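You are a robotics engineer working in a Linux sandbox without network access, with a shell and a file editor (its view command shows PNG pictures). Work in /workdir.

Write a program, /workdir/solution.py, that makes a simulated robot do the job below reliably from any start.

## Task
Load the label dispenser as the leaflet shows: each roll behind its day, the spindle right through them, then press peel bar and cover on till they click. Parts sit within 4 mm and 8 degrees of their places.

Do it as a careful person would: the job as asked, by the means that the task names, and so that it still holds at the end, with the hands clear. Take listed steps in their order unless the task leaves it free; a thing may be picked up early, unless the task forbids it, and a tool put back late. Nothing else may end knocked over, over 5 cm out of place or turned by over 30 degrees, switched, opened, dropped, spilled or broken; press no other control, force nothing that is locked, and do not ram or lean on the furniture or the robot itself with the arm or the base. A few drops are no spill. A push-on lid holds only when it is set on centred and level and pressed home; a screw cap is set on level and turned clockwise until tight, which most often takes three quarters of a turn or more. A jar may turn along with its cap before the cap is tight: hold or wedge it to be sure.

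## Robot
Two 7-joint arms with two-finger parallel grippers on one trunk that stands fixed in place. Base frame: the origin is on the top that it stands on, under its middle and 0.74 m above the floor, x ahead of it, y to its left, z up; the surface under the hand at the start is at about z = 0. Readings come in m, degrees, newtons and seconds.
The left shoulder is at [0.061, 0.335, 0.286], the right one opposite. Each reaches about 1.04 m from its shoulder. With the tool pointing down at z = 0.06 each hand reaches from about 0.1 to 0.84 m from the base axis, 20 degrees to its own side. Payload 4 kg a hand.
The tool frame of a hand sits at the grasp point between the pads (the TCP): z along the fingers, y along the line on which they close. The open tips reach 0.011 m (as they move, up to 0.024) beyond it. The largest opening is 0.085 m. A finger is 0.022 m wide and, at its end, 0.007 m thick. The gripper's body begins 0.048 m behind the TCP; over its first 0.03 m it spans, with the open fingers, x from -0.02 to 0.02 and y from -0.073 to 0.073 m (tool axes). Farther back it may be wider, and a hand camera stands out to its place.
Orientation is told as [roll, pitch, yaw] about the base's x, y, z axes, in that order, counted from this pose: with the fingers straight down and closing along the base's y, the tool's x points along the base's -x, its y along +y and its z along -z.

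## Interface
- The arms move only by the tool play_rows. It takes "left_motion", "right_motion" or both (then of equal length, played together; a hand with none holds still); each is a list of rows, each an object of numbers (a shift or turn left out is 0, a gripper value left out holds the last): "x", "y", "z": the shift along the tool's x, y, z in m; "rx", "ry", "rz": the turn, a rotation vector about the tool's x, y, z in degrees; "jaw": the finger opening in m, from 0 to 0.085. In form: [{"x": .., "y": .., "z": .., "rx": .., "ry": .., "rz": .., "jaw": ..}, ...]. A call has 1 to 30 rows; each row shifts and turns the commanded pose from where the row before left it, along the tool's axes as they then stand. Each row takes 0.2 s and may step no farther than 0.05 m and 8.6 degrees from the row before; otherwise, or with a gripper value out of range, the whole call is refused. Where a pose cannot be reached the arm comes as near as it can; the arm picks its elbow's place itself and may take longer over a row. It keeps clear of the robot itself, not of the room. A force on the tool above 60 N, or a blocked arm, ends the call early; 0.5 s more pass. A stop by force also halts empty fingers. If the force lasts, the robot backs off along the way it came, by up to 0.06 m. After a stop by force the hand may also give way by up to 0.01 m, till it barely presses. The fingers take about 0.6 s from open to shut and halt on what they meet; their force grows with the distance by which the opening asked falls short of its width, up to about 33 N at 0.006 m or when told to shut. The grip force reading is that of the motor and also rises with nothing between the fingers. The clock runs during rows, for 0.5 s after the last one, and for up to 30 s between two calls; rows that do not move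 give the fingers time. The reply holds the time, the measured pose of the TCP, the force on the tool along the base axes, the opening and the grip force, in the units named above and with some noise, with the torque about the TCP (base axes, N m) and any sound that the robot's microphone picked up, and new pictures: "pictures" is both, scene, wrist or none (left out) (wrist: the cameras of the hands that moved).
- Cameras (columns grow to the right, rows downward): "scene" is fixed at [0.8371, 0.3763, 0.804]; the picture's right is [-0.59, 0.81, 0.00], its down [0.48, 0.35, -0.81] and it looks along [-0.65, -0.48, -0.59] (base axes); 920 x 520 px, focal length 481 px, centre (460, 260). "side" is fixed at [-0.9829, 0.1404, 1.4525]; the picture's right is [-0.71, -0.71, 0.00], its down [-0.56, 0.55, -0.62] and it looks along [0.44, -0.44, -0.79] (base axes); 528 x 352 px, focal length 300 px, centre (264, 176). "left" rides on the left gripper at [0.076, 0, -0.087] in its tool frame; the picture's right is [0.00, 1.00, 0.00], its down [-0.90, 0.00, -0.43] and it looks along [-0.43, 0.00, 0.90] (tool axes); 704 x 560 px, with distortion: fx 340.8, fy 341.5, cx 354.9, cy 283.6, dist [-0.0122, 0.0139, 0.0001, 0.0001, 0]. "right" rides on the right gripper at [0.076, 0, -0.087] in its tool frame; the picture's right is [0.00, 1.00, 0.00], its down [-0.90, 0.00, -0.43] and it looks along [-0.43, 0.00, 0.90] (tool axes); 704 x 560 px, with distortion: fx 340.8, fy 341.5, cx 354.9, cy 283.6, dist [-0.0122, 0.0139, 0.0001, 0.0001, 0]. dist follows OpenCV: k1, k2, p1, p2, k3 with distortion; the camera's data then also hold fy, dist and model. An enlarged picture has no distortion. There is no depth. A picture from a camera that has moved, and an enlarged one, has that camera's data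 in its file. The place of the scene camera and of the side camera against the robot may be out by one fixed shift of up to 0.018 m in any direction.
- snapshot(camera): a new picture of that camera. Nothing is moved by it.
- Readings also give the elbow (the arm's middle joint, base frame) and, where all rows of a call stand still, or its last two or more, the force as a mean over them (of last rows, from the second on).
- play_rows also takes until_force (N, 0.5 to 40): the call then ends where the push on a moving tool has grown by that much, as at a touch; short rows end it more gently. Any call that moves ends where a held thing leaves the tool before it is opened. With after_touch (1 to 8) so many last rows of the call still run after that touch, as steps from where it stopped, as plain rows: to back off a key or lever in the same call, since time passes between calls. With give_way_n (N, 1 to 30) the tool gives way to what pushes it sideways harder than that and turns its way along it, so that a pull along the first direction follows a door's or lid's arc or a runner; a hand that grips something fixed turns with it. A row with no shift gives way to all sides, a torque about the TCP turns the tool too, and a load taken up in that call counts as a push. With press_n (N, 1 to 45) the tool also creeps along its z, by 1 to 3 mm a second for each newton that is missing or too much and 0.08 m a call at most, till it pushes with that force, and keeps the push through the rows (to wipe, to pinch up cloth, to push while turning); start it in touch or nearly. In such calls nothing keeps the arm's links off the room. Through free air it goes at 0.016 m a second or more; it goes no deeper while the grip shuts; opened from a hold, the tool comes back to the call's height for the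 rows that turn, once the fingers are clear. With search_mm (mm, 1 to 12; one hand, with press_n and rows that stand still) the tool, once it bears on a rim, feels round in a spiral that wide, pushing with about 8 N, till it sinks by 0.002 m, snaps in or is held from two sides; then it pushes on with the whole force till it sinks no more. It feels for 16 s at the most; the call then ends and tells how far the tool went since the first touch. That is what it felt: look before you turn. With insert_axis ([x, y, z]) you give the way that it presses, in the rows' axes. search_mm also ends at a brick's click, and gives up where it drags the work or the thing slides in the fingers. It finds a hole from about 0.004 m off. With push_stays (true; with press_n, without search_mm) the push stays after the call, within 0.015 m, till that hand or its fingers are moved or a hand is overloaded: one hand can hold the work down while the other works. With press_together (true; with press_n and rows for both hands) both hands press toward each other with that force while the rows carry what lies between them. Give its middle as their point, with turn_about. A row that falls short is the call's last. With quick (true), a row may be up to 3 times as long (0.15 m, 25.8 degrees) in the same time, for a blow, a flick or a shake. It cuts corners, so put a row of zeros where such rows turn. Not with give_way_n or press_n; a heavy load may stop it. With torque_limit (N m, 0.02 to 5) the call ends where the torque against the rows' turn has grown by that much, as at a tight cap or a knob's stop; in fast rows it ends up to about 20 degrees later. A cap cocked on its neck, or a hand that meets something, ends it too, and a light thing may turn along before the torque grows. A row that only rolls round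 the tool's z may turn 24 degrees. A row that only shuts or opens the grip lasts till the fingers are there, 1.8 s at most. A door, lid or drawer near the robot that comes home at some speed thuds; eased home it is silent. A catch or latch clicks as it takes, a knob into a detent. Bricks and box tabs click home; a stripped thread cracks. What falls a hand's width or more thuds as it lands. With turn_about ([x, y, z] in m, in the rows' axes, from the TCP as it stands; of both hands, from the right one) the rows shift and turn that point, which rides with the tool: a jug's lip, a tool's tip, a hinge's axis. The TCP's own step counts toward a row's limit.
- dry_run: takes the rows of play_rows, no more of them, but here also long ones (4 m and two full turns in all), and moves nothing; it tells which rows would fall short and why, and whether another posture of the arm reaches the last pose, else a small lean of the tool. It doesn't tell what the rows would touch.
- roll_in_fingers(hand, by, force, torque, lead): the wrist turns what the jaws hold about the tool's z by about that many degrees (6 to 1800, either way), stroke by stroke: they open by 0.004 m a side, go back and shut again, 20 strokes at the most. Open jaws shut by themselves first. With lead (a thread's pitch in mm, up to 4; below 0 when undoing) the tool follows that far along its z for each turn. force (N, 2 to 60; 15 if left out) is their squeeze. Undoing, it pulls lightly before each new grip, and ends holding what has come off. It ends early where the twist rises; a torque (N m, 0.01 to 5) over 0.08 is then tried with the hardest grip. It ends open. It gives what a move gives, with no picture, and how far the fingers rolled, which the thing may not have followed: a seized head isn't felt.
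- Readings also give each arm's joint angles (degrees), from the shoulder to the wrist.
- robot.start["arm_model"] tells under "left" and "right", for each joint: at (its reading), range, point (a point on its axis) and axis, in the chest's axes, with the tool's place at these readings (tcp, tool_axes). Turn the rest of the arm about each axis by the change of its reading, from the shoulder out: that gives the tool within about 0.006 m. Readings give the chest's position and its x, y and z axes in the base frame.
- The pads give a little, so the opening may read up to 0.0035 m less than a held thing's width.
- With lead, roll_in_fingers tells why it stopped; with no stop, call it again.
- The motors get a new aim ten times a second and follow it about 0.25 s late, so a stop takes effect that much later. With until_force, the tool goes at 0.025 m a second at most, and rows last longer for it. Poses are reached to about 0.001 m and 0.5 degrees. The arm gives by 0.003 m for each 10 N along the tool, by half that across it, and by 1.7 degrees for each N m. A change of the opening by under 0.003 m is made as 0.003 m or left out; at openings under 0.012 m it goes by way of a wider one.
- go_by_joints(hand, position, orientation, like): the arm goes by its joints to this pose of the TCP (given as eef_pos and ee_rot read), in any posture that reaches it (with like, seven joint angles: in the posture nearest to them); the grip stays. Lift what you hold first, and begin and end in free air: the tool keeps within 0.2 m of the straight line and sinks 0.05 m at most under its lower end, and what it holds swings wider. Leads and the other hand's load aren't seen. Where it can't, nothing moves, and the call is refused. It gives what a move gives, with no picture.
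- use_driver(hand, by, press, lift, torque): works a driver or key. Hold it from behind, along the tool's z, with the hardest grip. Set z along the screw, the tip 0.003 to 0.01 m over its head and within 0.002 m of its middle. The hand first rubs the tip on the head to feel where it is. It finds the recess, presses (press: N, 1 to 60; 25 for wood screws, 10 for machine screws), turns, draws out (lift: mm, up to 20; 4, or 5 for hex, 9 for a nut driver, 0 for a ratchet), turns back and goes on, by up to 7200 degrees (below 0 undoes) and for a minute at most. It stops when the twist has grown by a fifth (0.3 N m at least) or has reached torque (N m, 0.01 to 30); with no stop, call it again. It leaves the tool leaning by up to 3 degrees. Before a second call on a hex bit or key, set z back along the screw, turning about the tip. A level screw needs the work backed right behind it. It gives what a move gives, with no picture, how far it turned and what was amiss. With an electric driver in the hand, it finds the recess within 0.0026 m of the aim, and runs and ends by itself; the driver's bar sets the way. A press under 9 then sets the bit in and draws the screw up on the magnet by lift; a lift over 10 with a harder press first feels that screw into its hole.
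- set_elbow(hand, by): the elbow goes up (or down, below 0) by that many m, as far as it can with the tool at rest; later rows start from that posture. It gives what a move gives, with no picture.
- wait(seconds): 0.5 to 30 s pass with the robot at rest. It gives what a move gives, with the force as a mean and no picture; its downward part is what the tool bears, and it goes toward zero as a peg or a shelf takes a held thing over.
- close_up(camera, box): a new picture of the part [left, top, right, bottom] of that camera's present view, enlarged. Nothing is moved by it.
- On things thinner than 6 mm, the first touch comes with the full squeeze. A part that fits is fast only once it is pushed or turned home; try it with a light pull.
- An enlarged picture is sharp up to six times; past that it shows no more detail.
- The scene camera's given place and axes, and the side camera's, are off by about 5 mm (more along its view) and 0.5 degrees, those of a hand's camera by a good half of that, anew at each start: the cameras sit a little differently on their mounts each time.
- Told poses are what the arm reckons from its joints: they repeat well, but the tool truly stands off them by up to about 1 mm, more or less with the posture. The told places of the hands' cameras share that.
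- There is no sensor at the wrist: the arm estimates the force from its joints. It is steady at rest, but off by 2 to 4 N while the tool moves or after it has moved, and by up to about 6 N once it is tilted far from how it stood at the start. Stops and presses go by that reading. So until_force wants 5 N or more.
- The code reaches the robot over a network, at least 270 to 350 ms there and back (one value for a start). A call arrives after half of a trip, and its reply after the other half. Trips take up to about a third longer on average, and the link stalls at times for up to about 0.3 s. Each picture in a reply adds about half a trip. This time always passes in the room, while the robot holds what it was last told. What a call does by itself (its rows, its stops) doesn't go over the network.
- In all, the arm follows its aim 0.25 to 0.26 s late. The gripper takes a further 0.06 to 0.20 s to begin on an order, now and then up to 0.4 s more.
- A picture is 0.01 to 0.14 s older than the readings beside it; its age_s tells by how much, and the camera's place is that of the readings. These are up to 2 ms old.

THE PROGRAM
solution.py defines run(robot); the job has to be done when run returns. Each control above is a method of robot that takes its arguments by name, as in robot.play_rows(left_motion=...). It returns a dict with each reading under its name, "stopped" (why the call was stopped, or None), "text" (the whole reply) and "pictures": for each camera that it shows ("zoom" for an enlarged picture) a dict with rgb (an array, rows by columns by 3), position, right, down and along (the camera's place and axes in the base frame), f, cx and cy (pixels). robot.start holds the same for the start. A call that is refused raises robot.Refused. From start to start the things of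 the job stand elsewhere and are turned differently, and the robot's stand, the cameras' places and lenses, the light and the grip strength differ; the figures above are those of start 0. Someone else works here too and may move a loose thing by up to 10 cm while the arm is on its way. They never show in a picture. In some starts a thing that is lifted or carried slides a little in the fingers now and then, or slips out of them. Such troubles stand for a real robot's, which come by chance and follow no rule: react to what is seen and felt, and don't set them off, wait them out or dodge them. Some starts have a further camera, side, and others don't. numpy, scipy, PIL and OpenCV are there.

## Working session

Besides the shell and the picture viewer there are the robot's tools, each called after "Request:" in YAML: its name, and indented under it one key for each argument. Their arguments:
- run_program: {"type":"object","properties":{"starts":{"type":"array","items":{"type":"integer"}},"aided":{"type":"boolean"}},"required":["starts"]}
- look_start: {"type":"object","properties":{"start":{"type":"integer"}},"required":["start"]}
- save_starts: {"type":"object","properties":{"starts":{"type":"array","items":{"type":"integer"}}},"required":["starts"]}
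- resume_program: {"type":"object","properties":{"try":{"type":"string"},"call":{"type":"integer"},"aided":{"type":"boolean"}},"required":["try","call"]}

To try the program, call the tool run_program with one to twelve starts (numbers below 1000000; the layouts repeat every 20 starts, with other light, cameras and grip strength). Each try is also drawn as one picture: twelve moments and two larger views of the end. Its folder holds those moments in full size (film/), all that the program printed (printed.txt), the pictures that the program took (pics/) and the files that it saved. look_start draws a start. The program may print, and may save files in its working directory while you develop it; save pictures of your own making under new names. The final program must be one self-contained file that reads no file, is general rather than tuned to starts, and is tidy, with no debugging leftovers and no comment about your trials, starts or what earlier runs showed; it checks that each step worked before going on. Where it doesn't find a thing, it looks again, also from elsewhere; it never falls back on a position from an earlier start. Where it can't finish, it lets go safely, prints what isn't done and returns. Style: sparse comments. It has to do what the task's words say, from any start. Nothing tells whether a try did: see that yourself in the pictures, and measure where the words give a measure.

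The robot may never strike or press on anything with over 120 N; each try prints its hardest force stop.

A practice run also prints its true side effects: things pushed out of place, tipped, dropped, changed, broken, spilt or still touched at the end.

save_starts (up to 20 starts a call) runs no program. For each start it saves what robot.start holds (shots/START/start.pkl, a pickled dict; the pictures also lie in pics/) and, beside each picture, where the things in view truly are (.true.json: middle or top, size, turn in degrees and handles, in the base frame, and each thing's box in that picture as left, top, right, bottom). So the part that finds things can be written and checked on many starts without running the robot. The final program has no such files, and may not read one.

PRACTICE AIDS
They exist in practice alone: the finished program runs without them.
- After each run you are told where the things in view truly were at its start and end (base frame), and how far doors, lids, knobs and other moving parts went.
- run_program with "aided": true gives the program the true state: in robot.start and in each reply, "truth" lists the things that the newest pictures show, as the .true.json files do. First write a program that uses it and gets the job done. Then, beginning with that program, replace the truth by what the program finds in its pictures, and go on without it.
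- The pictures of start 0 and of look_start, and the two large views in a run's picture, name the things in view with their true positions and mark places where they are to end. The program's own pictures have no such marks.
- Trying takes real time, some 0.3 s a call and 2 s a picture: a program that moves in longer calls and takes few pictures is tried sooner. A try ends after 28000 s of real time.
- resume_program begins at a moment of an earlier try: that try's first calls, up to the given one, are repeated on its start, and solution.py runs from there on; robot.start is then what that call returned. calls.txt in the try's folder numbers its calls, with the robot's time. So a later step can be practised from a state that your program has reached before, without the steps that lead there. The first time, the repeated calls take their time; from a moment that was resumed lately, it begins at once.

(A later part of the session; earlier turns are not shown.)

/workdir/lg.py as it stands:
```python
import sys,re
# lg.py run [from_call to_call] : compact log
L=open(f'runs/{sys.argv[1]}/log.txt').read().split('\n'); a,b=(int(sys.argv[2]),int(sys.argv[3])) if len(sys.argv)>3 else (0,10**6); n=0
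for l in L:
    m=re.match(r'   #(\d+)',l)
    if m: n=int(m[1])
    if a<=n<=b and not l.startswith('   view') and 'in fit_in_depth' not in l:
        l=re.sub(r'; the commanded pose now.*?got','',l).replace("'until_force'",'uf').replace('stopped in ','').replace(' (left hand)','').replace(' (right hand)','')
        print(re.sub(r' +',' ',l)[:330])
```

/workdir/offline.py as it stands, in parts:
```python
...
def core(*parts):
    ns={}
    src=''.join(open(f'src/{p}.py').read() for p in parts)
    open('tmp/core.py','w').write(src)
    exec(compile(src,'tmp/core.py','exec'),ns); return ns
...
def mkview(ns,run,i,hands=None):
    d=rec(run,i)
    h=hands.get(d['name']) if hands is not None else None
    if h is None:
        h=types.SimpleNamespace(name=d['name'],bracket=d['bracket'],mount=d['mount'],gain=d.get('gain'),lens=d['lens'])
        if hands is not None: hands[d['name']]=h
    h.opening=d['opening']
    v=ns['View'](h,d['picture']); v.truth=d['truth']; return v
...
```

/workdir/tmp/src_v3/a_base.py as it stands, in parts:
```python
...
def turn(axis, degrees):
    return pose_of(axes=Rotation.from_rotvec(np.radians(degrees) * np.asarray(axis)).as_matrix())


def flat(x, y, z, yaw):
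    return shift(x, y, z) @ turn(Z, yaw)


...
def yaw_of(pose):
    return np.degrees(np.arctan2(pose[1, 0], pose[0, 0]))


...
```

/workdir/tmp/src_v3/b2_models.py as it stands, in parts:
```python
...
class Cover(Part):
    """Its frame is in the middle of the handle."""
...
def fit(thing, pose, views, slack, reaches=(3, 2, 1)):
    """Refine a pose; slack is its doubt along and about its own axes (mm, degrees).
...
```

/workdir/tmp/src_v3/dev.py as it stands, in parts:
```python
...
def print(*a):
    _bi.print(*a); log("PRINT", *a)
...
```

```bash
cd /workdir && sed -n 330,610p src/d_job.py; cat src/e_run.py src/dev.py; sed -n 334,356p src/b2_models.py; cat offline.py lq.py show.py
```

```text
        pose, quality = fit(part, seat, views, (3, 3, 1, 0, 1, 2), (4, 3, 2, 1))
        (along, across, above), angle = offset(pose, seat)
        return quality > 0.35 and np.hypot(along, across) < 0.0035 and abs(above) < 0.005 and angle < 6

    @staticmethod
    def holding_at(hand, pose, run=0.0):
        """The tool's pose that holds the part at a pose, a round one leant as the arm needs for a run along it."""
        def ease(tool):
            return min(hand.ease(shift(*(s * pose[:3, 0])) @ tool) for s in np.linspace(0, run, 6))

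        tools = [pose @ turn(X, lean) @ inv(hand.holds) for lean in sorted(range(-14, 15, 2), key=abs)]
        if not isinstance(hand.held, (Roll, Spindle)):
            return tools[0]
        return next((tool for tool in tools if ease(tool) > -1), max(tools, key=ease))

    def check_hold(self, hand, part):
        """Measure how the part sits in the fingers: it may have slid and, if the picture clearly says so, tilted."""
        def search(slides, tilts, slack, asides=(0,)):
            return best(fit(part, view.tool @ shift(aside * MM, 0, slide * MM) @ hand.holds @ turn(Y, tilt), [view],
                            (4, 1, 3, 0, slack, 0.5), (4, 3, 2, 1)) for slide, tilt, aside in product(slides, tilts, asides))

        view = hand.look()
        straight, tilted = (search((0, 4, 8, 12), (0,), slack) for slack in (0, 4))
        if max(straight[1], tilted[1]) < 0.65:
            tilted = best([tilted, search((0, 7, 14, 21), (-48, -36, -24, -12, 12, 24, 36, 48), 8, (-8, 0, 8))])
        held, quality = tilted if tilted[1] > straight[1] + 0.2 else straight
        if quality < 0.45:
            raise Failed("it has shifted in the fingers")
        hand.holds = inv(view.tool) @ held
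        return view

    def check_dispenser(self, views):
        pose, quality = fit(self.dispenser, self.dispenser.pose, views, (1.5, 1.5, 0.3, 0, 0, 0.1), (4, 2, 1))
        if quality < 0.25:
            raise Failed("the dispenser has been moved")
        self.dispenser.pose = pose

    def bring_over(self, hand, part, height):
        """Hold a part above its seat and look at both; gives the tool's pose that seats it."""
        goal = self.holding_at(hand, self.seat(part))
        hand.rise(goal[2, 3] + height)
        over = at_height(goal, hand.aim[2, 3])
        if part not in self.rolls:  # lengthwise over the dispenser
            axis = self.seat(part)[:3, 0]
            hand.travel(hand.eased(shift(*(axis * (axis @ (hand.aim - over)[:3, 3]))) @ over, least=-4), pace=0.8)
        hand.travel(over, pace=0.8)
        if hand.aim[2, 3] > goal[2, 3] + height + 0.005 and hand.feel(shift(z=height) @ goal, step=0.008) > 0.003:
            raise Failed("something is in the way")
        self.check_dispenser([self.check_hold(hand, part)])
        return self.holding_at(hand, self.seat(part))

    def load_roll(self, roll):
        hand = self.pick(roll)
        goal = self.bring_over(hand, roll, 0.063)
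        hand.line(shift(z=0.055) @ goal, 0.004)
        if hand.feel(shift(z=-0.001) @ goal, 6, 0.005) > 0.007:
            raise Failed("it does not go down into its bay")
        roll.pose = self.seat(roll)
        self.dispenser.empty = False
        self.release(hand, roll.width + 0.01)
        if not self.sits(roll, [self.see_dispenser(hand)]):
            raise Failed("it does not sit in its bay")

    def line_up(self, hand):
        """Bring the held spindle into line with its holes, as seen from several sides by the other hand."""
        spindle, dispenser, other = self.spindle, self.dispenser, self.hands[hand is self.left]
        for _ in range(3):
            hand.settle()
            held = hand.pose @ hand.holds
            region = np.r_[apply(held, spindle.corners), apply(dispenser.pose, box_corners((-0.03, 0.11), (-0.065, 0), (0,)))]
            views = [other.look_at(apply(held, (0.19, 0, 0)), 0.27, -8, region, swing=turn(Y, degrees))
                     for degrees in (39, 26, 13, 0)]
            for view in views:
                view.hide(hand.pose, hand.opening)
            held, quality = fit(spindle, held, views, (1.5, 1.5, 2, 0, 6, 0.7), (25, 12, 6, 3, 2))
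            if quality < 0.3:
                raise Failed("it has shifted in the fingers")
            self.check_dispenser(views)
            hand.holds = inv(hand.pose) @ held
            wanted = self.seat(spindle) @ shift(-RUN_UP)
            hand.line(self.holding_at(hand, wanted, RUN_UP), 0.003)
            if abs(apply(inv(wanted) @ held, spindle.tip * X)[1:]).max() < 0.008:
                return other.park()
        raise Failed("it does not stay in line")

    def thread(self, hand):
        """Slide the held spindle home, yielding sideways; where it snags, draw back and aim the tip a little aside."""
        def to_go():
            return -(inv(seat) @ hand.aim @ hand.holds)[0, 3]

        def tool(back, yaw=0, tilt=0):
            pivot = back if back < self.spindle.tip - 0.025 else 0
            aimed = seat @ shift(pivot - back) @ turn(Z, yaw) @ turn(Y, -tilt) @ shift(-pivot)
            return aimed @ lean @ inv(hand.holds)

        seat, idle = self.seat(self.spindle), hand.force
        self.spindle.in_dispenser = True
        lean = pose_of(axes=(inv(seat) @ self.holding_at(hand, seat @ shift(-to_go()), to_go()) @ hand.holds)[:3, :3])
        for aside in product((0, 0.7, -0.7), (0, 0.7, -0.7, 1.4)):
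            stalls = 0
            while stalls < 2:
                before = to_go()
                end, step = next(stretch for stretch in THREADING if stretch[0] < before - 0.002)
                hand.line(tool(before, *aside), 0.003)
                hand.line(tool(end, *aside), 0.0015 if stalls or any(aside) else step, force=7)
                stalls += before - to_go() < 0.0015
                if to_go() < (0.0045 if stalls else 0.001):
                    return
                sideways = (hand.force - idle) @ seat[:3, :3] * (0, 1, 1)
                if np.linalg.norm(sideways) > 4:
                    seat = seat @ shift(*(0.3 * MM * sideways))
            hand.line(tool(min(to_go() + 0.012, RUN_UP), *aside), 0.004)
        raise Failed("it does not go through")

    def withdraw(self, hand):
        """Draw the held spindle out of the dispenser."""
        held = hand.aim @ hand.holds
        inserted = RUN_UP + offset(held, self.seat(self.spindle))[0][0]
        hand.line(shift(*(-inserted * held[:3, 0])) @ hand.aim, 0.006)
        self.spindle.in_dispenser = False

    def find_knob(self, hand):
        """Measure the spindle near where it was let go in the dispenser; gives how far it stands out, if it is there."""
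        def pointing_in(knob):
            return levelled(pose_of(knob, np.outer(unit(apply(seat, max(0.016, 0.1 - out) * X) - knob), X)))

        spindle, seat = self.spindle, self.seat(self.spindle)
        knob, out = spindle.pose[:3, 3], -offset(spindle.pose, seat)[0][0]
        views = [hand.look_at(knob, 0.24, 0, swing=self.swing_out(hand, seat, swing)) for swing in (28, 0)]
        starts = apply(at_height(pose_of(knob, seat[:3, :3]), 0), MM * box_corners(range(-30, 31, 10), (-10, 0, 10), (10, 22, 34)))
        pose, quality = best(fit(spindle, pointing_in(start), views, (6, 4, 4, 0, 0.3, 0.3), (6, 4, 2, 1.5)) for start in starts)
        if quality < 0.4:
            return None
        spindle.pose = pointing_in(pose[:3, 3])
        return -offset(pose, seat)[0][0]

    def knob_gap(self, hand):
        """How far the spindle's knob stands off the Sunday wall."""
        spindle = self.spindle
        view = hand.look_at(apply(self.seat(spindle), (-0.005, 0, 0)), 0.22, 0)
        self.check_dispenser([view])
        pose, quality = fit(spindle, self.seat(spindle), [view], (8, 2, 0.5, 0, 0.3, 0.3), (9, 5, 3, 1.5))
        if quality < 0.4:
            raise Failed("its knob is not at the wall")
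        return -offset(pose, self.seat(spindle))[0][0]

    def poke(self, hand, start, end, force):
        """Come down with shut fingers and push along a line."""
        hand.travel(hand.eased(at_height(start, max(start[2, 3] + 0.03, 0.125))), jaw=0)
        if hand.feel(start, step=0.008) < 0.003:
            hand.line(end, 0.0015, force=force)
        hand.line(start, 0.004)
        hand.rise(0.13)

    def bring_spindle(self):
        """Hold the spindle in line before the Sunday wall; gives the hand."""
        spindle = self.spindle
        hand = self.pick(spindle)
        start = self.holding_at(hand, self.seat(spindle) @ shift(-RUN_UP), RUN_UP)
        if gap(hand.aim, start)[1] > 45:
            hand.rise(0.3)
        hand.travel(at_height(start, hand.aim[2, 3]), pace=0.7)
        if hand.feel(start) > 0.003:
            raise Failed("something is in the way")
        self.line_up(hand)
        return hand

    def insert_spindle(self):
        spindle, hand = self.spindle, self.use(self.right)
        out = self.find_knob(hand) if spindle.in_dispenser else None
        if out is None:
            hand = self.bring_spindle()
        elif out > 0.008:
            self.grasp(hand, spindle, *self.choose_grip(hand, spindle))
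            hand.origin = at_height(self.seat(spindle) @ shift(-RUN_UP), 0.01)
        if hand.held:
            self.thread(hand)
            self.check_dispenser([hand.look()])
            spindle.pose = self.seat(spindle)
            self.release(hand, spindle.width + 0.008)
        for allowed in (0.002, 0.0027, 0.0032):
            out = self.knob_gap(hand)
            if out < allowed:
                return
            home = self.seat(spindle) @ shift(-0.022, 0, tip_reach(0) - 0.005) @ turn(Z, 180) @ TOOL_DOWN
            home, axis = hand.eased(home, spindle.pose[:3, 3]), self.seat(spindle)[:3, 0]
            self.poke(hand, shift(*(-(out + 0.008) * axis)) @ home, shift(*(0.002 * axis)) @ home, 6)
        raise Failed("it does not go right home")

    def hook_in(self, hand, goal):
        """Dip the peel bar's Monday end into its clip and slide it to the stop, so that the other end clears its own."""
        def tool(along, above, tilt=4):
            return end @ shift(along * MM, 0, above * MM) @ turn(Y, -tilt) @ inv(end) @ goal

        end = self.seat(self.bar) @ shift(-0.112)
        hand.line(tool(4, 19), 0.004)
        hand.feel(tool(4, 1.5), 7, 0.004)
        hand.line(tool(-2.8, 1.5), 0.0015)
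        hand.line(tool(-2.4, 1.5, 1.5), 0.0015)
        return tool(-2, 0, 0)

    def press_on(self, part):
        hand = self.pick(part)
        goal = self.bring_over(hand, part, 0.03)
        hand.heard = False
        if part is self.bar:
            goal = self.hook_in(hand, goal)
        else:
            hand.line(shift(z=0.022) @ goal, 0.004)
        if hand.feel(goal, 8, 0.004) > 0.008:
            raise Failed("it does not go down on its place")
        for force in (30, 40):
            hand.line(shift(z=-0.017) @ goal, 0.0015, force=force)
            hand.line(at_height(hand.aim, hand.pose[2, 3]), 0.003)
            fast = hand.heard or not hand.line(shift(z=0.006) @ hand.aim, 0.001, force=6)
            if fast:
                break
        part.pose = self.seat(part)
        self.release(hand, part.width + 0.006)
        if not fast:
            top = pose_of(apply(part.pose, (0.007 + tip_reach(0)) * Z), levelled(goal @ TOOL_DOWN, 1)[:3, :3]) @ TOOL_DOWN
            self.poke(hand, shift(z=0.008) @ top, shift(z=-0.02) @ top, 40)
        if not (fast or hand.heard):
            raise Failed("it does not click")
        if not self.sits(part, [self.see_dispenser(hand)]):
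            raise Failed("it does not sit in its place")

    # ---- the whole

    def attempt(self, what, step, *arguments):
        for again in range(8):
            try:
                if again:
                    self.let_go_safely()
                    self.regain()
                return step(*arguments)
            except self.troubles as trouble:
                print(f"{what}: {trouble}")
        raise Failed(what)

    def regain(self):
        """After a mishap, make sure of where the dispenser stands."""
        if self.spindle.in_dispenser:
            self.see_dispenser(self.right)
        elif len(self.calibrated) == 2:
            self.stand_dispenser()

    def prepare(self):
        for hand in self.hands:
            hand.line(at_height(hand.aim, max(hand.aim[2, 3], 0.32)), 0.03)
            hand.elbow_up(hand.home)
        self.survey()

    def check_rolls(self):
        view = self.see_dispenser(self.left)
        for roll in self.rolls:
            roll.done = roll.done and self.sits(roll, [view])

    def work(self):
        self.attempt("first look", self.prepare)
        for hand in (self.right, self.left):
            self.attempt("camera check", self.calibrate, hand)
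        self.attempt("dispenser", self.stand_dispenser)
        for _ in range(3):
            for roll in self.rolls:
                if not roll.done:
                    self.attempt(roll.name, self.load_roll, roll)
                    roll.done = True
            self.attempt("rolls", self.check_rolls)
            if all(roll.done for roll in self.rolls):
                break
        else:
            raise Failed("rolls")
        self.attempt("dispenser", self.stand_dispenser)
        self.attempt("spindle", self.insert_spindle)
        self.spindle.done = True
        for part in (self.bar, self.cover):
            self.attempt(part.name, self.press_on, part)
            part.done = True


def run(robot):
    job = Job(robot)
    try:
        job.work()
    except Failed:
        print("Not done:", ", ".join(part.name for part in job.parts if not part.done))
    for step in (job.let_go_safely, job.left.park, job.right.park):
        try:
            step()
        except job.troubles as trouble:
            print(f"clearing the hands: {trouble}")


# ======== development only
import pickle as _pk, time as _tm, traceback as _tb, builtins as _bi, sys as _sys
_log = open("log.txt", "a")
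def log(*a):
    _bi.print(*a, file=_log); _log.flush()
def print(*a):
    _bi.print(*a); log("PRINT", *a)
def fmt(p):
    return "%s yaw %.2f tilt %.2f" % (np.round(p[:3, 3] * 1000, 1), yaw_of(p), np.degrees(np.arcsin(np.clip(p[2, 0], -1, 1))))
class Spy:
    def __init__(self, robot):
        self.r = robot; self.start = robot.start; self.Refused = robot.Refused; self.n = 0; self.truth = {t['name']: t for t in robot.start.get('truth') or []}
    def __getattr__(self, name):
        f = getattr(self.r, name)
        def call(**kw):
            self.n += 1
            try:
                r = f(**kw)
            except self.Refused as e:
                log("   #%d %s REFUSED %s" % (self.n, name, e)); self.n -= 1; raise
            for t in r.get('truth') or []: self.truth[t['name']] = t
            h = kw.get('hand') or ('left' if 'left_motion' in kw else 'right' if 'right_motion' in kw else None)
            if h and h + '_eef_pos' in r:
                extra = [l for l in r['text'].split('\n') if not l.startswith(('t:', 'left_', 'right_', 'chest', 'left joints', 'right joints', 'truth'))]
                extra = ' | '.join(extra).replace('; the commanded pose is now the measured one', ' (measured)').replace('the force on the tool changed by as much as was asked', 'TOUCH')
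                log("   #%d t=%.0f %s %s %s %s F%s w%.1f j%s %s" % (self.n, r['t'], h[0], np.round(np.array(r[h + '_eef_pos']) * 1000, 1), r[h + '_ee_rot'], {k: v for k, v in kw.items() if 'motion' not in k and k not in ('hand', 'like', 'position', 'orientation')} or '', r[h + '_contact_force'], r[h + '_gripper_width'] * 1000, ' '.join(str(int(j)) for j in r[h + '_joint angles']), extra))
            return r
        return call
_view_init = View.__init__
_count = [0]
_job = [None]
def _state():
    j = _job[0]
    if j is None: return None
    return dict(model=j.robot.start.get('arm_model'), chest=j.robot.start.get('chest position'), hands={h.name: {k: (getattr(v, 'name', None) if k == 'held' else v) for k, v in vars(h).items() if k in ('mount', 'gain', 'bracket', 'held', 'holds', 'origin', 'aim', 'shoulder')} for h in j.hands},
                things={t.name: {k: v for k, v in vars(t).items() if k in ('pose', 'done', 'empty', 'in_dispenser', 'rolled')} for t in [j.dispenser, *j.parts]}, clutter=j.clutter)
def _spy_init(self, hand, picture):
    _view_init(self, hand, picture)
    _count[0] += 1; self.index = _count[0]
    log("   view %d (call %d)" % (self.index, hand.robot.n))
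    pic = dict(picture); pic['rgb'] = cv2.imencode('.png', picture['rgb'])[1]
    _pk.dump(dict(picture=pic, name=hand.name, opening=hand.opening, bracket=hand.bracket, mount=hand.mount, gain=hand.gain, truth=dict(hand.robot.truth), state=_state(), call=hand.robot.n, lens={k: v for k, v in hand.lens.items() if k != 'rgb'}), open("v%03d.pkl" % self.index, "wb"))
View.__init__ = _spy_init
_fit = fit
def fit(thing, pose, views, slack, *a):
    p, q = _fit(thing, pose, views, slack, *a)
    who = _sys._getframe(1).f_code.co_name
    if who not in ('spot_part', 'find_dispenser', '<listcomp>', '<genexpr>', 'calibrate', 'fit_in_depth', 'search'):
        log("fit %s in %s v%s: %s q=%.2f moved %s" % (thing.name, who, [v.index for v in views], fmt(p), q, np.round(to_step(inv(pose) @ p) * [1e3, 1e3, 1e3, 57.3, 57.3, 57.3], 1)))
    return p, q
_fid = fit_in_depth
def fit_in_depth(thing, pose, views):
    p, q = _fid(thing, pose, views)
    log("fit %s in inspect v%s: %s rolled %d q=%.2f" % (thing.name, [v.index for v in views], fmt(p) if p is not None else None, thing.rolled, q))
    return p, q
_ch = Job.check_hold
def _spy_hold(self, hand, part):
    before = hand.holds
    v = _ch(self, hand, part)
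    log("fit %s in check_hold v[%d]: %s slid %s" % (part.name, v.index, fmt(v.tool @ hand.holds), np.round(to_step(inv(before) @ hand.holds) * [1e3, 1e3, 1e3, 57.3, 57.3, 57.3], 1)))
    return v
Job.check_hold = _spy_hold
_job_init = Job.__init__
def _spy_job(self, robot):
    _job_init(self, robot); _job[0] = self
Job.__init__ = _spy_job
def restore(job, state):
    things = {t.name: t for t in [job.dispenser, *job.parts]}
    for n, d in state['things'].items():
        for k, v in d.items(): setattr(things[n], k, v)
    for h in job.hands:
        for k, v in state['hands'][h.name].items():
            if k != 'aim': setattr(h, k, things.get(v) if k == 'held' else v)
        job.calibrated.add(h)
    job.clutter = state['clutter']
_run = run
def run(robot):
    robot = Spy(robot)
    t0 = _tm.process_time()
    try:
        if 'STATE' in globals():
            robot.start.setdefault('arm_model', STATE['model'])
            job = Job(robot); restore(job, STATE)
            experiment(job, robot)
        else:
            _run(robot)
    except Exception:
        log(_tb.format_exc()); raise
    finally:
        log('cpu %.0f s' % (_tm.process_time() - t0))
    mount_slack = np.array([0.004] * 3 + [0.004] * 3)
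    pose_slack = np.array([0.01, 0.01, 0.0005, 0, 0, 0.03])
    view_slack = np.array([0.0003] * 3 + [0.005, 0.005, 0.001])

    def errors(x):
        mount, moved = from_step(x[:6] * mount_slack), pose @ from_step(x[6:12] * pose_slack)
        terms = [edge_errors(match, view.lens, view.told @ mount, moved @ from_step(own * view_slack)) / 0.6
                 for (view, match), own in zip(matches, x[12:].reshape(-1, 6))]
        return np.r_[np.concatenate(terms), x]

    x = least_squares(errors, np.zeros(12 + 6 * len(matches))).x
    x = least_squares(errors, x, loss="soft_l1").x
    hand.mount = from_step(x[:6] * mount_slack)
    return pose @ from_step(x[6:12] * pose_slack)


def find_dispenser(dispenser, view):
    """Search a picture for the day strip."""
    spots = [(i, view.at_level(blob.mean(0), PLATE_TOP)) for i in (0, 1, 2, 4, 5)
             for blob in view.blobs(DAYS[i][1], PLATE_TOP, 50e-6, 0.004)]
    cell = box_corners((-0.012, -0.006, 0, 0.006, 0.012), (-0.007, 0.007), (0,))
    guesses = []
    for (i, a), (j, b) in combinations(spots, 2):
import pickle,glob,cv2,numpy as np,types
def core(*parts):
    ns={}
    src=''.join(open(f'src/{p}.py').read() for p in parts)
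    open('tmp/core.py','w').write(src)
    exec(compile(src,'tmp/core.py','exec'),ns); return ns
def rec(run,i):
    d=pickle.load(open(f'runs/{run}/v{i:03d}.pkl','rb')); d['picture']['rgb']=cv2.imdecode(d['picture']['rgb'],1); return d
def mkview(ns,run,i,hands=None):
    d=rec(run,i)
    h=hands.get(d['name']) if hands is not None else None
    if h is None:
        h=types.SimpleNamespace(name=d['name'],bracket=d['bracket'],mount=d['mount'],gain=d.get('gain'),lens=d['lens'])
        if hands is not None: hands[d['name']]=h
    h.opening=d['opening']
    v=ns['View'](h,d['picture']); v.truth=d['truth']; return v
def draw(ns,view,items):
    im=np.ascontiguousarray(view.lens['rgb'][:,:,::-1]).copy()
    im[view.clear<.5]=im[view.clear<.5]*.5+np.array([60,0,60])
    for thing,pose in items:
        if pose is None: continue
        for p,t,o,c in thing.edges(ns['apply'](ns['inv'](pose),view.eye)):
            q,n,f,vis=view.find_edges(ns['apply'](pose,p),t@pose[:3,:3].T,o@pose[:3,:3].T,c,0.0015)
            P=view.project(ns['apply'](pose,p))
            for a,b,ff,vv in zip(P,q,f,vis):
                if vv: cv2.circle(im,tuple(((a-.5)*16).astype(int)),16,(0,255,0) if ff and np.linalg.norm(a-b)<2*max(.5,view.scale(pose[:3,3])*2e-4) else (255,0,255),-1,cv2.LINE_AA,4)
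    return im
import sys,re,subprocess
# lq.py run [from to]: log without plain moves
out=subprocess.run(['python3','lg.py',*sys.argv[1:]],capture_output=True,text=True).stdout.split('\n')
for l in out:
    if l.startswith(' #') and not re.search('TOUCH|heard|stop|left the|reach|REFUSED',l): continue
    print(re.sub(r' j-?\d+( -?\d+){6}','',l).replace(' tilt',' t').replace(' yaw',' y').replace('moved ','')[:200])
import sys,pickle,cv2,numpy as np
def im(run,i):
    d=pickle.load(open(f'runs/{run}/v{i:03d}.pkl','rb')); return cv2.imdecode(d['picture']['rgb'],1)[:,:,::-1]
def sheet(ims,cols,w,out='tmp/a.png'):
    h=int(w*560/704); ims=[cv2.resize(np.ascontiguousarray(i),(w,h),interpolation=cv2.INTER_AREA) for i in ims]
    while len(ims)%cols: ims.append(ims[0]*0)
    cv2.imwrite(out,np.vstack([np.hstack(ims[i:i+cols]) for i in range(0,len(ims),cols)]))
if __name__=='__main__':
    # show.py cols width run:i,i,i ...
    ims=[]
    for a in sys.argv[3:]:
        r,l=a.split(':'); ims+=[im(r,int(i)) for i in l.split(',')]
    sheet(ims,int(sys.argv[1]),int(sys.argv[2]))
```

```bash
cd /workdir && python3 lq.py 042_start54 | tail -90; python3 show.py 4 400 042_start54:86,87,88,89,90,91,92,93
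```

```text
fit cover in inspect v[111, 112]: [ 253.8 -255.2 33.2] y -88.88 t 2.13 rolled 0 q=0.67
fit cover in inspect v[111, 112]: None rolled 180 q=0.00
fit cover in inspect v[113]: [283.4 -83.2 38.6] y -88.06 t -0.01 q=0.24 [-2.2 -0.6 -2.5 0. 0. 2.4]
fit cover in inspect v[113, 114]: [284. 57.3 61. ] y 177.81 t 46.73 rolled 0 q=0.61
fit cover in inspect v[113, 114]: [278.5 58.5 -9.7] y 180.00 t 0.00 rolled 180 q=0.38
fit cover in inspect v[116]: [ 253.7 -253.3 36.4] y -90.69 t -0.47 q=0.49 [-1.6 -0.4 2.9 0. 0.6 -2.1]
fit cover in inspect v[116, 117]: [ 253.8 -255.4 33.1] y -88.84 t 1.66 rolled 0 q=0.67
fit cover in inspect v[116, 117]: None rolled 180 q=0.00
fit cover in inspect v[120]: [237.2 11.5 39.9] y -90.19 t -0.01 q=0.27 [-3. 1.6 0.4 -0. -0.1 -0.1]
PRINT cover: it lies out of reach
fit dispenser in see_dispenser v[123]: [256.3 30.9 7.8] y -90.19 t 0.00 q=0.85 [ 0.2 -0.3 -0.2 0. 0. -0. ]
fit cover in inspect v[124]: [ 253.6 -253. 36.9] y -90.72 t -0.53 q=0.53 [-2.2 -0.2 3.7 0. 0.5 -1.8]
fit cover in inspect v[124, 125]: [ 253.7 -255.5 33.1] y -88.74 t 2.01 rolled 0 q=0.63
fit cover in inspect v[124, 125]: None rolled 180 q=0.00
fit cover in inspect v[127]: [ 253.7 -252.4 38. ] y -90.13 t -0.96 q=0.50 [-1.7 -0.1 3.9 -0. 0.6 -1.5]
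fit cover in inspect v[127, 128]: [ 253.6 -255.5 33.1] y -89.46 t 2.95 rolled 0 q=0.67
fit cover in inspect v[127, 128]: None rolled 180 q=0.00
fit cover in inspect v[130]: [ 253.1 -253.2 36.9] y -89.36 t -0.28 q=0.58 [-1.7 -0.7 3.8 0. 0.4 -0.9]
fit cover in inspect v[130, 131]: [ 253.6 -255.5 33.2] y -89.44 t 2.42 rolled 0 q=0.66
fit cover in inspect v[130, 131]: None rolled 180 q=0.00
fit cover in inspect v[134]: [ 285. -115.3 39.8] y -89.89 t 0.03 q=0.00 [0. 0. 0. 0. 0. 0.]
fit cover in inspect v[134, 135]: [ 253.7 -255.4 34.6] y -87.95 t 5.56 rolled 0 q=0.71
fit cover in inspect v[134, 135]: None rolled 180 q=0.00
fit cover in grasp v[136]: [ 251.6 -257.6 32. ] y -88.46 t 5.54 q=0.46 [ 1.9 -2.1 -2.8 0. 0. -0.5]
 #443 t=852 r [ 251.9 -229.2 24.2] [-0.1, -15.4, -88.4] {uf: 7} F[-0.2, 1.8, 2.8] w77.3 row 6: TOUCH
fit cover in grasp v[137]: [ 252. -257.9 32.2] y -89.64 t 5.51 q=0.39 [ 0.3 0.4 0.1 0. 0. -1.2]
PRINT cover: it has shifted in the fingers
 #453 t=876 r [ 251.8 -228.7 28.1] [-0.1, -15.5, -88.2] {uf: 7} F[0.2, 1.5, 1.3] w65.5 row 19: TOUCH
 #454 t=877 r [ 251.5 -228.7 27.8] [0.2, -15.4, -88.4] {uf: 7} F[-1.6, -0.3, 1.0] w65.5 row 2: TOUCH
fit dispenser in see_dispenser v[139]: [256.5 30.9 8. ] y -90.19 t 0.00 q=0.88 [ 0.1 0.2 -0. 0. 0. 0. ]
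fit cover in inspect v[140]: [ 247.6 -258.1 30.2] y -89.67 t 4.98 q=0.52 [ 0.1 -4.5 -2. -0. 0.5 -0. ]
fit cover in inspect v[140, 141]: [ 248.7 -256.6 33.2] y -87.87 t -0.03 rolled 0 q=0.66
fit cover in inspect v[140, 141]: None rolled 180 q=0.00
fit cover in inspect v[143]: [ 249.2 -253.6 37.5] y -89.69 t -0.89 q=0.48 [-1.5 0.3 3.8 -0. 0.6 -1.7]
fit cover in inspect v[143, 144]: [ 248.9 -256.3 33.4] y -88.53 t 2.63 rolled 0 q=0.68
fit cover in inspect v[143, 144]: None rolled 180 q=0.00
fit cover in inspect v[145]: [ 284.8 -109.8 37.5] y -91.78 t -0.11 q=0.00 [0. 0. 0. 0. 0. 0.]
fit cover in inspect v[147]: [ 248.5 -253.8 37.5] y -88.83 t -0.46 q=0.58 [-1.9 -0.7 2.5 -0. 0.5 -0.9]
fit cover in inspect v[147, 148]: [ 248.6 -256.3 33.5] y -88.72 t 2.81 rolled 0 q=0.65
fit cover in inspect v[147, 148]: None rolled 180 q=0.00
fit cover in inspect v[151]: [268.7 -98.3 43. ] y -179.98 t 0.05 q=0.00 [0. 0. 0. 0. 0. 0.]
fit cover in inspect v[151, 152]: [ 248.6 -256.5 34. ] y -88.42 t 4.52 rolled 0 q=0.66
fit cover in inspect v[151, 152]: None rolled 180 q=0.00
PRINT cover: it lies out of reach
fit dispenser in see_dispenser v[155]: [256.7 31.2 7.7] y -90.19 t 0.00 q=0.83 [-0.3 0.1 -0.3 0. 0. -0. ]
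fit cover in inspect v[156]: [ 248.1 -256.2 33.8] y -89.49 t 2.09 q=0.49 [-0. -0.8 0.4 0. 0.5 -1. ]
fit cover in inspect v[156, 157]: [ 249. -256.4 33.7] y -87.84 t 1.07 rolled 0 q=0.69
fit cover in inspect v[156, 157]: None rolled 180 q=0.00
fit cover in inspect v[159]: [ 249. -253.7 37.9] y -89.29 t -1.04 q=0.48 [-1.6 0.4 4.3 -0. 0.7 -1.4]
fit cover in inspect v[159, 160]: [ 248.9 -256.4 33.8] y -88.39 t 2.06 rolled 0 q=0.68
fit cover in inspect v[159, 160]: None rolled 180 q=0.00
fit cover in inspect v[162]: [ 248.7 -253.8 37.5] y -89.42 t -0.61 q=0.50 [-1.6 -0.4 3.8 0. 0.7 -1.7]
fit cover in inspect v[162, 163]: [ 248.7 -256.2 33.6] y -88.25 t 1.54 rolled 0 q=0.67
fit cover in inspect v[162, 163]: None rolled 180 q=0.00
fit cover in inspect v[166]: [228.1 10.4 37.9] y -90.58 t 0.04 q=0.27 [-0.5 -1.7 1.5 -0. -0. -0.3]
fit cover in inspect v[168]: [ 298.6 -100.2 35.7] y 177.42 t 0.13 q=0.00 [0. 0. 0. 0. 0. 0.]
fit cover in inspect v[168, 169]: [ 248.6 -256.2 34.7] y -87.04 t 4.77 rolled 0 q=0.67
fit cover in inspect v[168, 169]: None rolled 180 q=0.00
PRINT cover: it lies out of reach
fit dispenser in see_dispenser v[171]: [256.6 31. 7.8] y -90.19 t 0.00 q=0.87 [ 0.1 -0.1 -0.2 0. 0. -0. ]
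fit cover in inspect v[172]: [ 248.6 -254. 37. ] y -89.98 t -0.56 q=0.51 [-2.3 -0.3 3.3 -0. 0.6 -2.1]
fit cover in inspect v[172, 173]: [ 248.7 -256.4 33.5] y -88.36 t 0.27 rolled 0 q=0.66
fit cover in inspect v[172, 173]: None rolled 180 q=0.00
fit cover in inspect v[175]: [ 248.9 -253.3 37.9] y -89.47 t -0.97 q=0.45 [-2.4 0.2 4.6 -0. 0.6 -1.7]
fit cover in inspect v[175, 176]: [ 248.8 -256. 33.8] y -88.27 t 0.50 rolled 0 q=0.67
fit cover in inspect v[175, 176]: None rolled 180 q=0.00
fit cover in inspect v[178]: [ 248.7 -253.7 37.3] y -89.39 t -0.54 q=0.48 [-1.5 -0.5 3.7 -0. 0.6 -1.5]
fit cover in inspect v[178, 179]: [ 248.6 -256.2 33.4] y -88.59 t 2.61 rolled 0 q=0.66
fit cover in inspect v[178, 179]: None rolled 180 q=0.00
PRINT cover: it lies out of reach
fit dispenser in see_dispenser v[184]: [256.5 30.9 8.2] y -90.16 t 0.00 q=0.83 [ 0.1 -0.1 0.2 0. 0. 0. ]
fit cover in inspect v[185]: [ 248.1 -254. 37.3] y -88.75 t -0.49 q=0.59 [-2. -0.7 3.5 -0. 0.5 -0.5]
fit cover in inspect v[185, 186]: [ 248.6 -256.3 33.9] y -88.13 t 0.32 rolled 0 q=0.67
fit cover in inspect v[185, 186]: None rolled 180 q=0.00
fit cover in inspect v[188]: [ 248.6 -253.6 37.7] y -88.72 t -0.77 q=0.59 [-1.6 -0.4 3.9 -0. 0.5 -1. ]
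fit cover in inspect v[188, 189]: [ 248.9 -256.3 33.4] y -88.06 t 1.66 rolled 0 q=0.67
fit cover in inspect v[188, 189]: None rolled 180 q=0.00
fit cover in inspect v[190]: [ 284.9 -109.9 38.5] y -92.20 t -0.08 q=0.00 [0. 0. 0. 0. 0. 0.]
fit cover in inspect v[192]: [ 248.9 -254. 37.1] y -89.47 t -0.63 q=0.48 [-1.6 -0.6 2.4 0. 0.7 -1.5]
fit cover in inspect v[192, 193]: [ 248.8 -256.4 33.4] y -88.19 t 1.90 rolled 0 q=0.68
fit cover in inspect v[192, 193]: None rolled 180 q=0.00
fit cover in inspect v[196]: [228.4 11. 36.5] y -90.36 t -0.01 q=0.24 [ 0.3 -1.4 0.2 -0. 0. 0.2]
fit cover in inspect v[198]: [268.5 -98.3 43.9] y 179.20 t 0.11 q=0.00 [0. 0. 0. 0. 0. 0.]
fit cover in inspect v[198, 199]: [ 248.7 -256.5 34.1] y -88.19 t 4.90 rolled 0 q=0.66
fit cover in inspect v[198, 199]: None rolled 180 q=0.00
PRINT cover: it lies out of reach
PRINT Not done: cover
cpu 175 s
```

View /workdir/tmp/a.png

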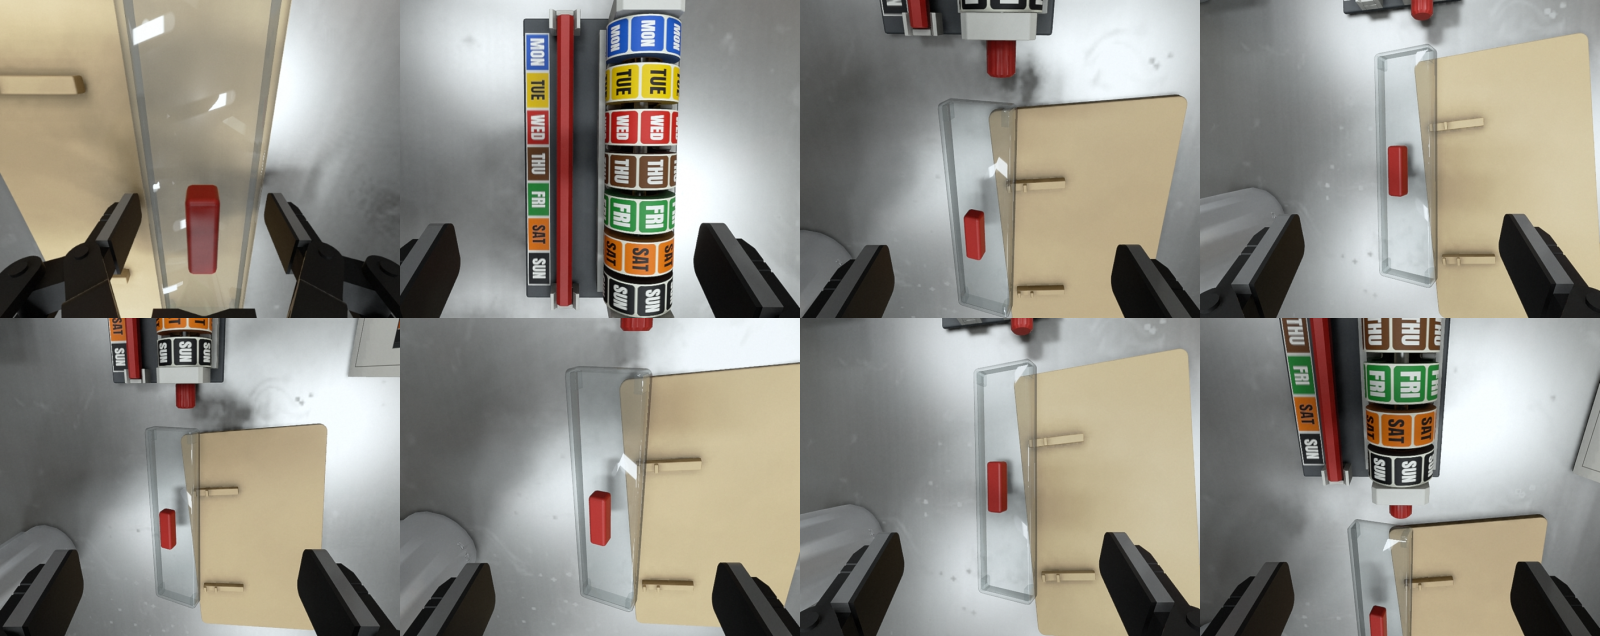

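```bash
cd /workdir && python3 lg.py 042_start54 312 372 | cut -c1-220; cat runs/042_start54/printed.txt | tail -30; ls runs/042_start54 | grep -v '^v'
```

```text
 #312 t=589 r [ 405.3 -302.7 192.2] [0.4, 25.4, -89.8] F[-0.5, 0.6, 0.1] w85.1 j-51 24 -45 114 -10 52 104 
 #313 t=591 r [ 405.5 -302.9 192.2] [-0.2, 25.7, -90.0] F[-2.7, 1.5, -0.1] w85.1 j-32 19 -19 114 -22 55 118 
fit cover in inspect v[83, 84]: [ 405.1 -270.5 33.3] yaw -84.16 tilt 1.32 rolled 0 q=1.00
 #315 t=595 r [ 405.1 -270.5 100.3] [0.1, 0.3, -84.4] F[-0.5, 1.5, 0.7] w77.3 j2 24 -8 121 5 34 80 
 #316 t=597 r [ 404.5 -270.4 66. ] [0.1, 0.3, -84.4] {uf: 7} F[-1.8, 1.6, 0.6] w77.3 j3 29 -7 123 7 27 79 
fit cover in grasp v[85]: [ 404.9 -269.8 35.6] yaw -84.22 tilt 0.02 q=0.97 moved [-0.7 -0.1 2.3 -0. -0. -0.1]
 #318 t=600 r [ 405.5 -270.2 28.1] [0.1, 0.3, -84.4] {uf: 7} F[-2.2, 1.2, 1.1] w77.3 j5 35 -5 124 8 20 77 
fit cover in grasp v[86]: [ 404.8 -269.7 35.4] yaw -84.24 tilt 0.03 q=1.00 moved [-0.1 -0.1 -0.2 -0. -0. -0. ]
 #320 t=602 r [ 405.3 -269.8 28.6] [0.1, -0.1, -84.4] F[-0.1, 0.8, 2.1] w62.8 j5 34 -5 124 8 20 77 
 #321 t=604 r [ 405.9 -270.2 40.3] [0.2, -0.1, -84.4] F[1.4, 0.9, -0.4] w62.8 j5 33 -6 124 8 22 77 
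 #322 t=606 r [ 405.1 -269.9 91.1] [0.1, -0.1, -84.4] F[-0.7, 0.8, 0.8] w62.8 j3 25 -8 121 7 32 78 
 #323 t=606 r [ 405.9 -270.1 98.9] [0.2, -0.1, -84.4] F[-0.5, 1.5, -1.7] w62.8 j3 24 -8 121 6 34 79 
 #324 t=609 r [ 281.6 -270.1 98.4] [0.1, 0.3, -90.3] F[-0.4, 1.9, -0.2] w62.8 j6 14 -9 141 5 24 69 
 #325 t=611 r [ 281.6 -213.8 98.1] [0.1, 0.2, -90.4] F[-0.4, 2.6, 0.6] w0.0 j21 15 -7 138 4 25 57 row 4: the held thing left the tool (measured)
PRINT cover: it slipped out of the fingers
 #326 t=612 r [ 281.6 -213.2 140.4] [-0.5, -0.3, -90.3] F[-1.3, -0.6, -0.2] w0.0 j19 9 -8 134 2 37 59 
 #327 t=615 r [235.6 12.8 173.7] [-0.2, 20.2, -90.0] F[-0.2, 2.0, 0.4] w85.1 j33 13 -22 125 -14 26 47 
fit dispenser in see_dispenser v[87]: [256.5 30.9 8. ] yaw -90.19 tilt 0.00 q=0.88 moved [ 0.3 0.1 0. 0. 0. -0. ]
 #329 t=618 r [ 292.6 -156.9 183.3] [-3.6, -4.2, -89.5] F[1.4, 1.9, 1.7] w85.1 j26 11 -12 119 4 54 48 
fit cover in inspect v[88]: [ 281.6 -213.3 33.3] yaw -90.24 tilt 0.13 q=0.00 moved [0. 0. 0. 0. 0. 0.]
 #331 t=621 r [ 298.4 -267.3 193.1] [-13.8, 19.7, -95.3] F[-0.8, 1.0, 1.3] w85.1 j-18 12 -11 123 -18 61 105 
fit cover in inspect v[88, 89]: [ 258.7 -253.9 33.5] yaw -89.88 tilt 2.47 rolled 0 q=0.66
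fit cover in inspect v[88, 89]: None rolled 180 q=0.00
 #333 t=628 r [ 332.3 -152.8 263.7] [-11.4, 4.2, -91.4] F[-2.2, 1.3, 0.0] w85.1 j7 12 -21 103 -5 73 62 
 #335 t=630 r [ 282.1 -191.3 182.2] [-8.2, -5.6, -89.5] F[-0.7, 1.3, 1.8] w85.1 j13 12 -21 120 5 57 51 
fit cover in inspect v[91]: [ 259. -250.8 38.3] yaw -90.94 tilt -1.27 q=0.43 moved [-1.2 -0.5 3.1 -0. 0.7 -1.1]
 #337 t=633 r [ 297.1 -269.4 192.7] [-13.2, 19.9, -95.0] F[-0.8, 0.0, 1.1] w85.1 j-32 13 -26 123 -15 59 102 
fit cover in inspect v[91, 92]: [ 258.9 -253.9 33.1] yaw -90.66 tilt 2.73 rolled 0 q=0.66
fit cover in inspect v[91, 92]: None rolled 180 q=0.00
 #339 t=640 r [283.1 -58.1 189.1] [-0.2, -2.4, -89.8] F[-1.5, 0.6, 2.3] w85.1 j29 18 -28 111 11 55 26 
fit cover in inspect v[93]: [ 282.9 -110.1 37.5] yaw -90.05 tilt 0.06 q=0.00 moved [0. 0. 0. 0. 0. 0.]
 #341 t=643 r [330.1 -94.6 267.6] [-7.0, 5.3, -90.7] F[-0.6, 1.0, 0.4] w85.1 j10 13 -28 101 -2 68 51 
 #343 t=645 r [ 284. -189. 184.8] [-8.6, -5.8, -89.1] F[0.4, 2.5, 3.2] w85.1 j10 13 -26 119 6 59 50 
fit cover in inspect v[95]: [ 258.9 -250.3 38.9] yaw -91.03 tilt -1.33 q=0.45 moved [-0.1 -0.7 0.7 -0. 0.9 -0.6]
 #345 t=648 r [ 298. -267.7 193.8] [-13.8, 19.5, -95.1] F[-1.3, 1.1, 0.7] w85.1 j-35 13 -31 122 -14 60 99 
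fit cover in inspect v[95, 96]: [ 258.7 -253.9 33.3] yaw -90.02 tilt 2.63 rolled 0 q=0.64
fit cover in inspect v[95, 96]: None rolled 180 q=0.00
 #347 t=656 r [233.5 59.1 187.4] [0.0, -2.8, -90.0] F[0.9, 1.2, 0.1] w85.1 j44 28 -33 97 18 61 6 
fit cover in inspect v[97]: [236.8 9.9 37.4] yaw -90.38 tilt 0.08 q=0.27 moved [-2.9 3. 1.2 0. -0.1 -0.3]
 #349 t=660 r [ 357.4 -260. 267.1] [-12.9, 8.4, -92.0] F[-0.2, 0.8, 0.5] w85.1 j-19 13 -27 103 -4 76 82 
 #351 t=664 r [241.9 -61.7 255.5] [-9.7, -2.1, -90.7] F[-0.8, 2.6, 2.6] w85.1 j18 15 -39 103 2 71 31 
 #353 t=667 r [ 294.9 -247.3 252.4] [-22.2, 5.0, -92.8] F[-0.2, 0.8, 3.9] w85.1 j-17 14 -31 108 -3 79 75 
 #355 t=670 r [ 419.7 -116.1 273. ] [-0.2, 10.3, -89.7] F[-0.7, 0.7, -1.3] w85.1 j-2 17 -33 96 0 63 60 
 #357 t=673 r [285.6 -61.5 194.5] [-0.1, -2.5, -90.1] F[0.4, 0.0, 0.4] w85.1 j24 18 -34 110 13 56 24 
fit cover in inspect v[102]: [ 285.9 -112.5 42.6] yaw -89.83 tilt 0.20 q=0.00 moved [0. 0. 0. 0. 0. 0.]
 #359 t=677 r [ 300.8 -258.5 199. ] [-14.5, 18.7, -95.4] F[-0.9, 2.1, 0.9] w85.1 j-29 13 -27 121 -14 61 97 
fit cover in inspect v[102, 103]: [ 259. -253.7 34.8] yaw -89.30 tilt 6.20 rolled 0 q=0.68
fit cover in inspect v[102, 103]: None rolled 180 q=0.00
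 #361 t=682 r [ 258.7 -205.5 99.5] [0.0, -16.5, -89.2] F[1.6, 2.9, -1.1] w77.3 j36 21 -12 132 24 41 21 
 #362 t=685 r [ 258.7 -214.8 62.7] [-0.1, -16.5, -89.2] {uf: 7} F[1.4, 1.0, 0.3] w77.3 j38 27 -9 135 29 32 16 
fit cover in grasp v[104]: [ 256.6 -256.5 31.5] yaw -89.16 tilt 6.17 q=0.42 moved [ 2.4 -2.4 -3.6 -0. 0. 0.1]
 #364 t=688 r [ 256.9 -228.7 23.9] [0.1, -16.5, -89.3] {uf: 7} F[-0.6, -0.9, 3.8] w77.5 j42 34 -2 139 37 22 9 row 6: TOUCH
fit cover in grasp v[105]: [ 257.2 -257.9 31.6] yaw -90.67 tilt 6.13 q=0.46 moved [ 1.4 0.6 -0. 0. 0. -1.5]
 #366 t=691 r [ 258.2 -226.5 27.2] [0.9, -16.2, -89.6] F[1.2, -0.4, 12.3] w65.5 j43 33 -1 139 37 21 9 
 #367 t=692 r [ 256.1 -228. 34.9] [0.1, -16.4, -89.3] F[0.7, 0.0, 1.0] w65.5 j40 32 -4 139 35 24 11 
 #368 t=694 r [ 256. -228.3 102.4] [-0.2, -16.3, -89.2] F[0.9, 2.5, -0.3] w65.5 j33 19 -12 135 24 40 23 
 #369 t=696 r [ 281.5 -228. 101.6] [0.0, -10.6, -88.8] F[-1.1, 0.4, -0.3] w65.5 j24 18 -13 134 22 35 34 
 #370 t=699 r [282.4 60. 101.4] [0.2, -10.8, -88.8] F[0.2, -0.8, 2.5] w65.5 j52 40 -17 92 18 60 13 
PRINT cover: it has shifted in the fingers
 #372 t=704 r [282. 61.6 114.6] [0.3, -10.1, -88.8] F[-0.9, 1.5, -0.7] w65.5 j52 38 -17 92 17 61 13 
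Sunday roll: it does not go down into its bay
cover: it slipped out of the fingers
cover: it has shifted in the fingers
cover: it lies out of reach
cover: it has shifted in the fingers
cover: it lies out of reach
cover: it lies out of reach
cover: it lies out of reach
cover: it lies out of reach
Not done: cover
calls.txt
film
film.png
log.txt
pics
printed.txt
solution.py
```

```bash
cd /workdir && cat > tmp/t1.py <<'E'
from offline import *
ns=core('a_base','b_view','b2_models')
globals().update(ns)
run='042_start54'
for a,b in ((88,89),(91,92),(95,96),(111,112),(140,141)):
    vs=[mkview(ns,run,a),mkview(ns,run,b)]
    for roll in (-30,-20,-10,0,10,20,30):
        c=Cover()
        p=flat(0.252,-0.256,0.033,-89)@turn(X,roll)
        r=[fit(c,p,vs,(6,6,8,s,5,5),(6,4,2,1.5)) for s in (0,6)]
        print(a,roll,[(np.round(p[:3,3]*1000,1).tolist(),round(yaw_of(p),1),np.round(np.degrees(np.arcsin(p[2,:2])),1).tolist(),round(q,2)) for p,q in r])
E
PYTHONPATH=. python3 tmp/t1.py
```

```text
Traceback (most recent call last):
  File "/workdir/tmp/t1.py", line 1, in <module>
    from offline import *
  File "/workdir/offline.py", line 1, in <module>
    import pickle,glob,cv2,numpy as np,types
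ModuleNotFoundError: No module named 'cv2'
```

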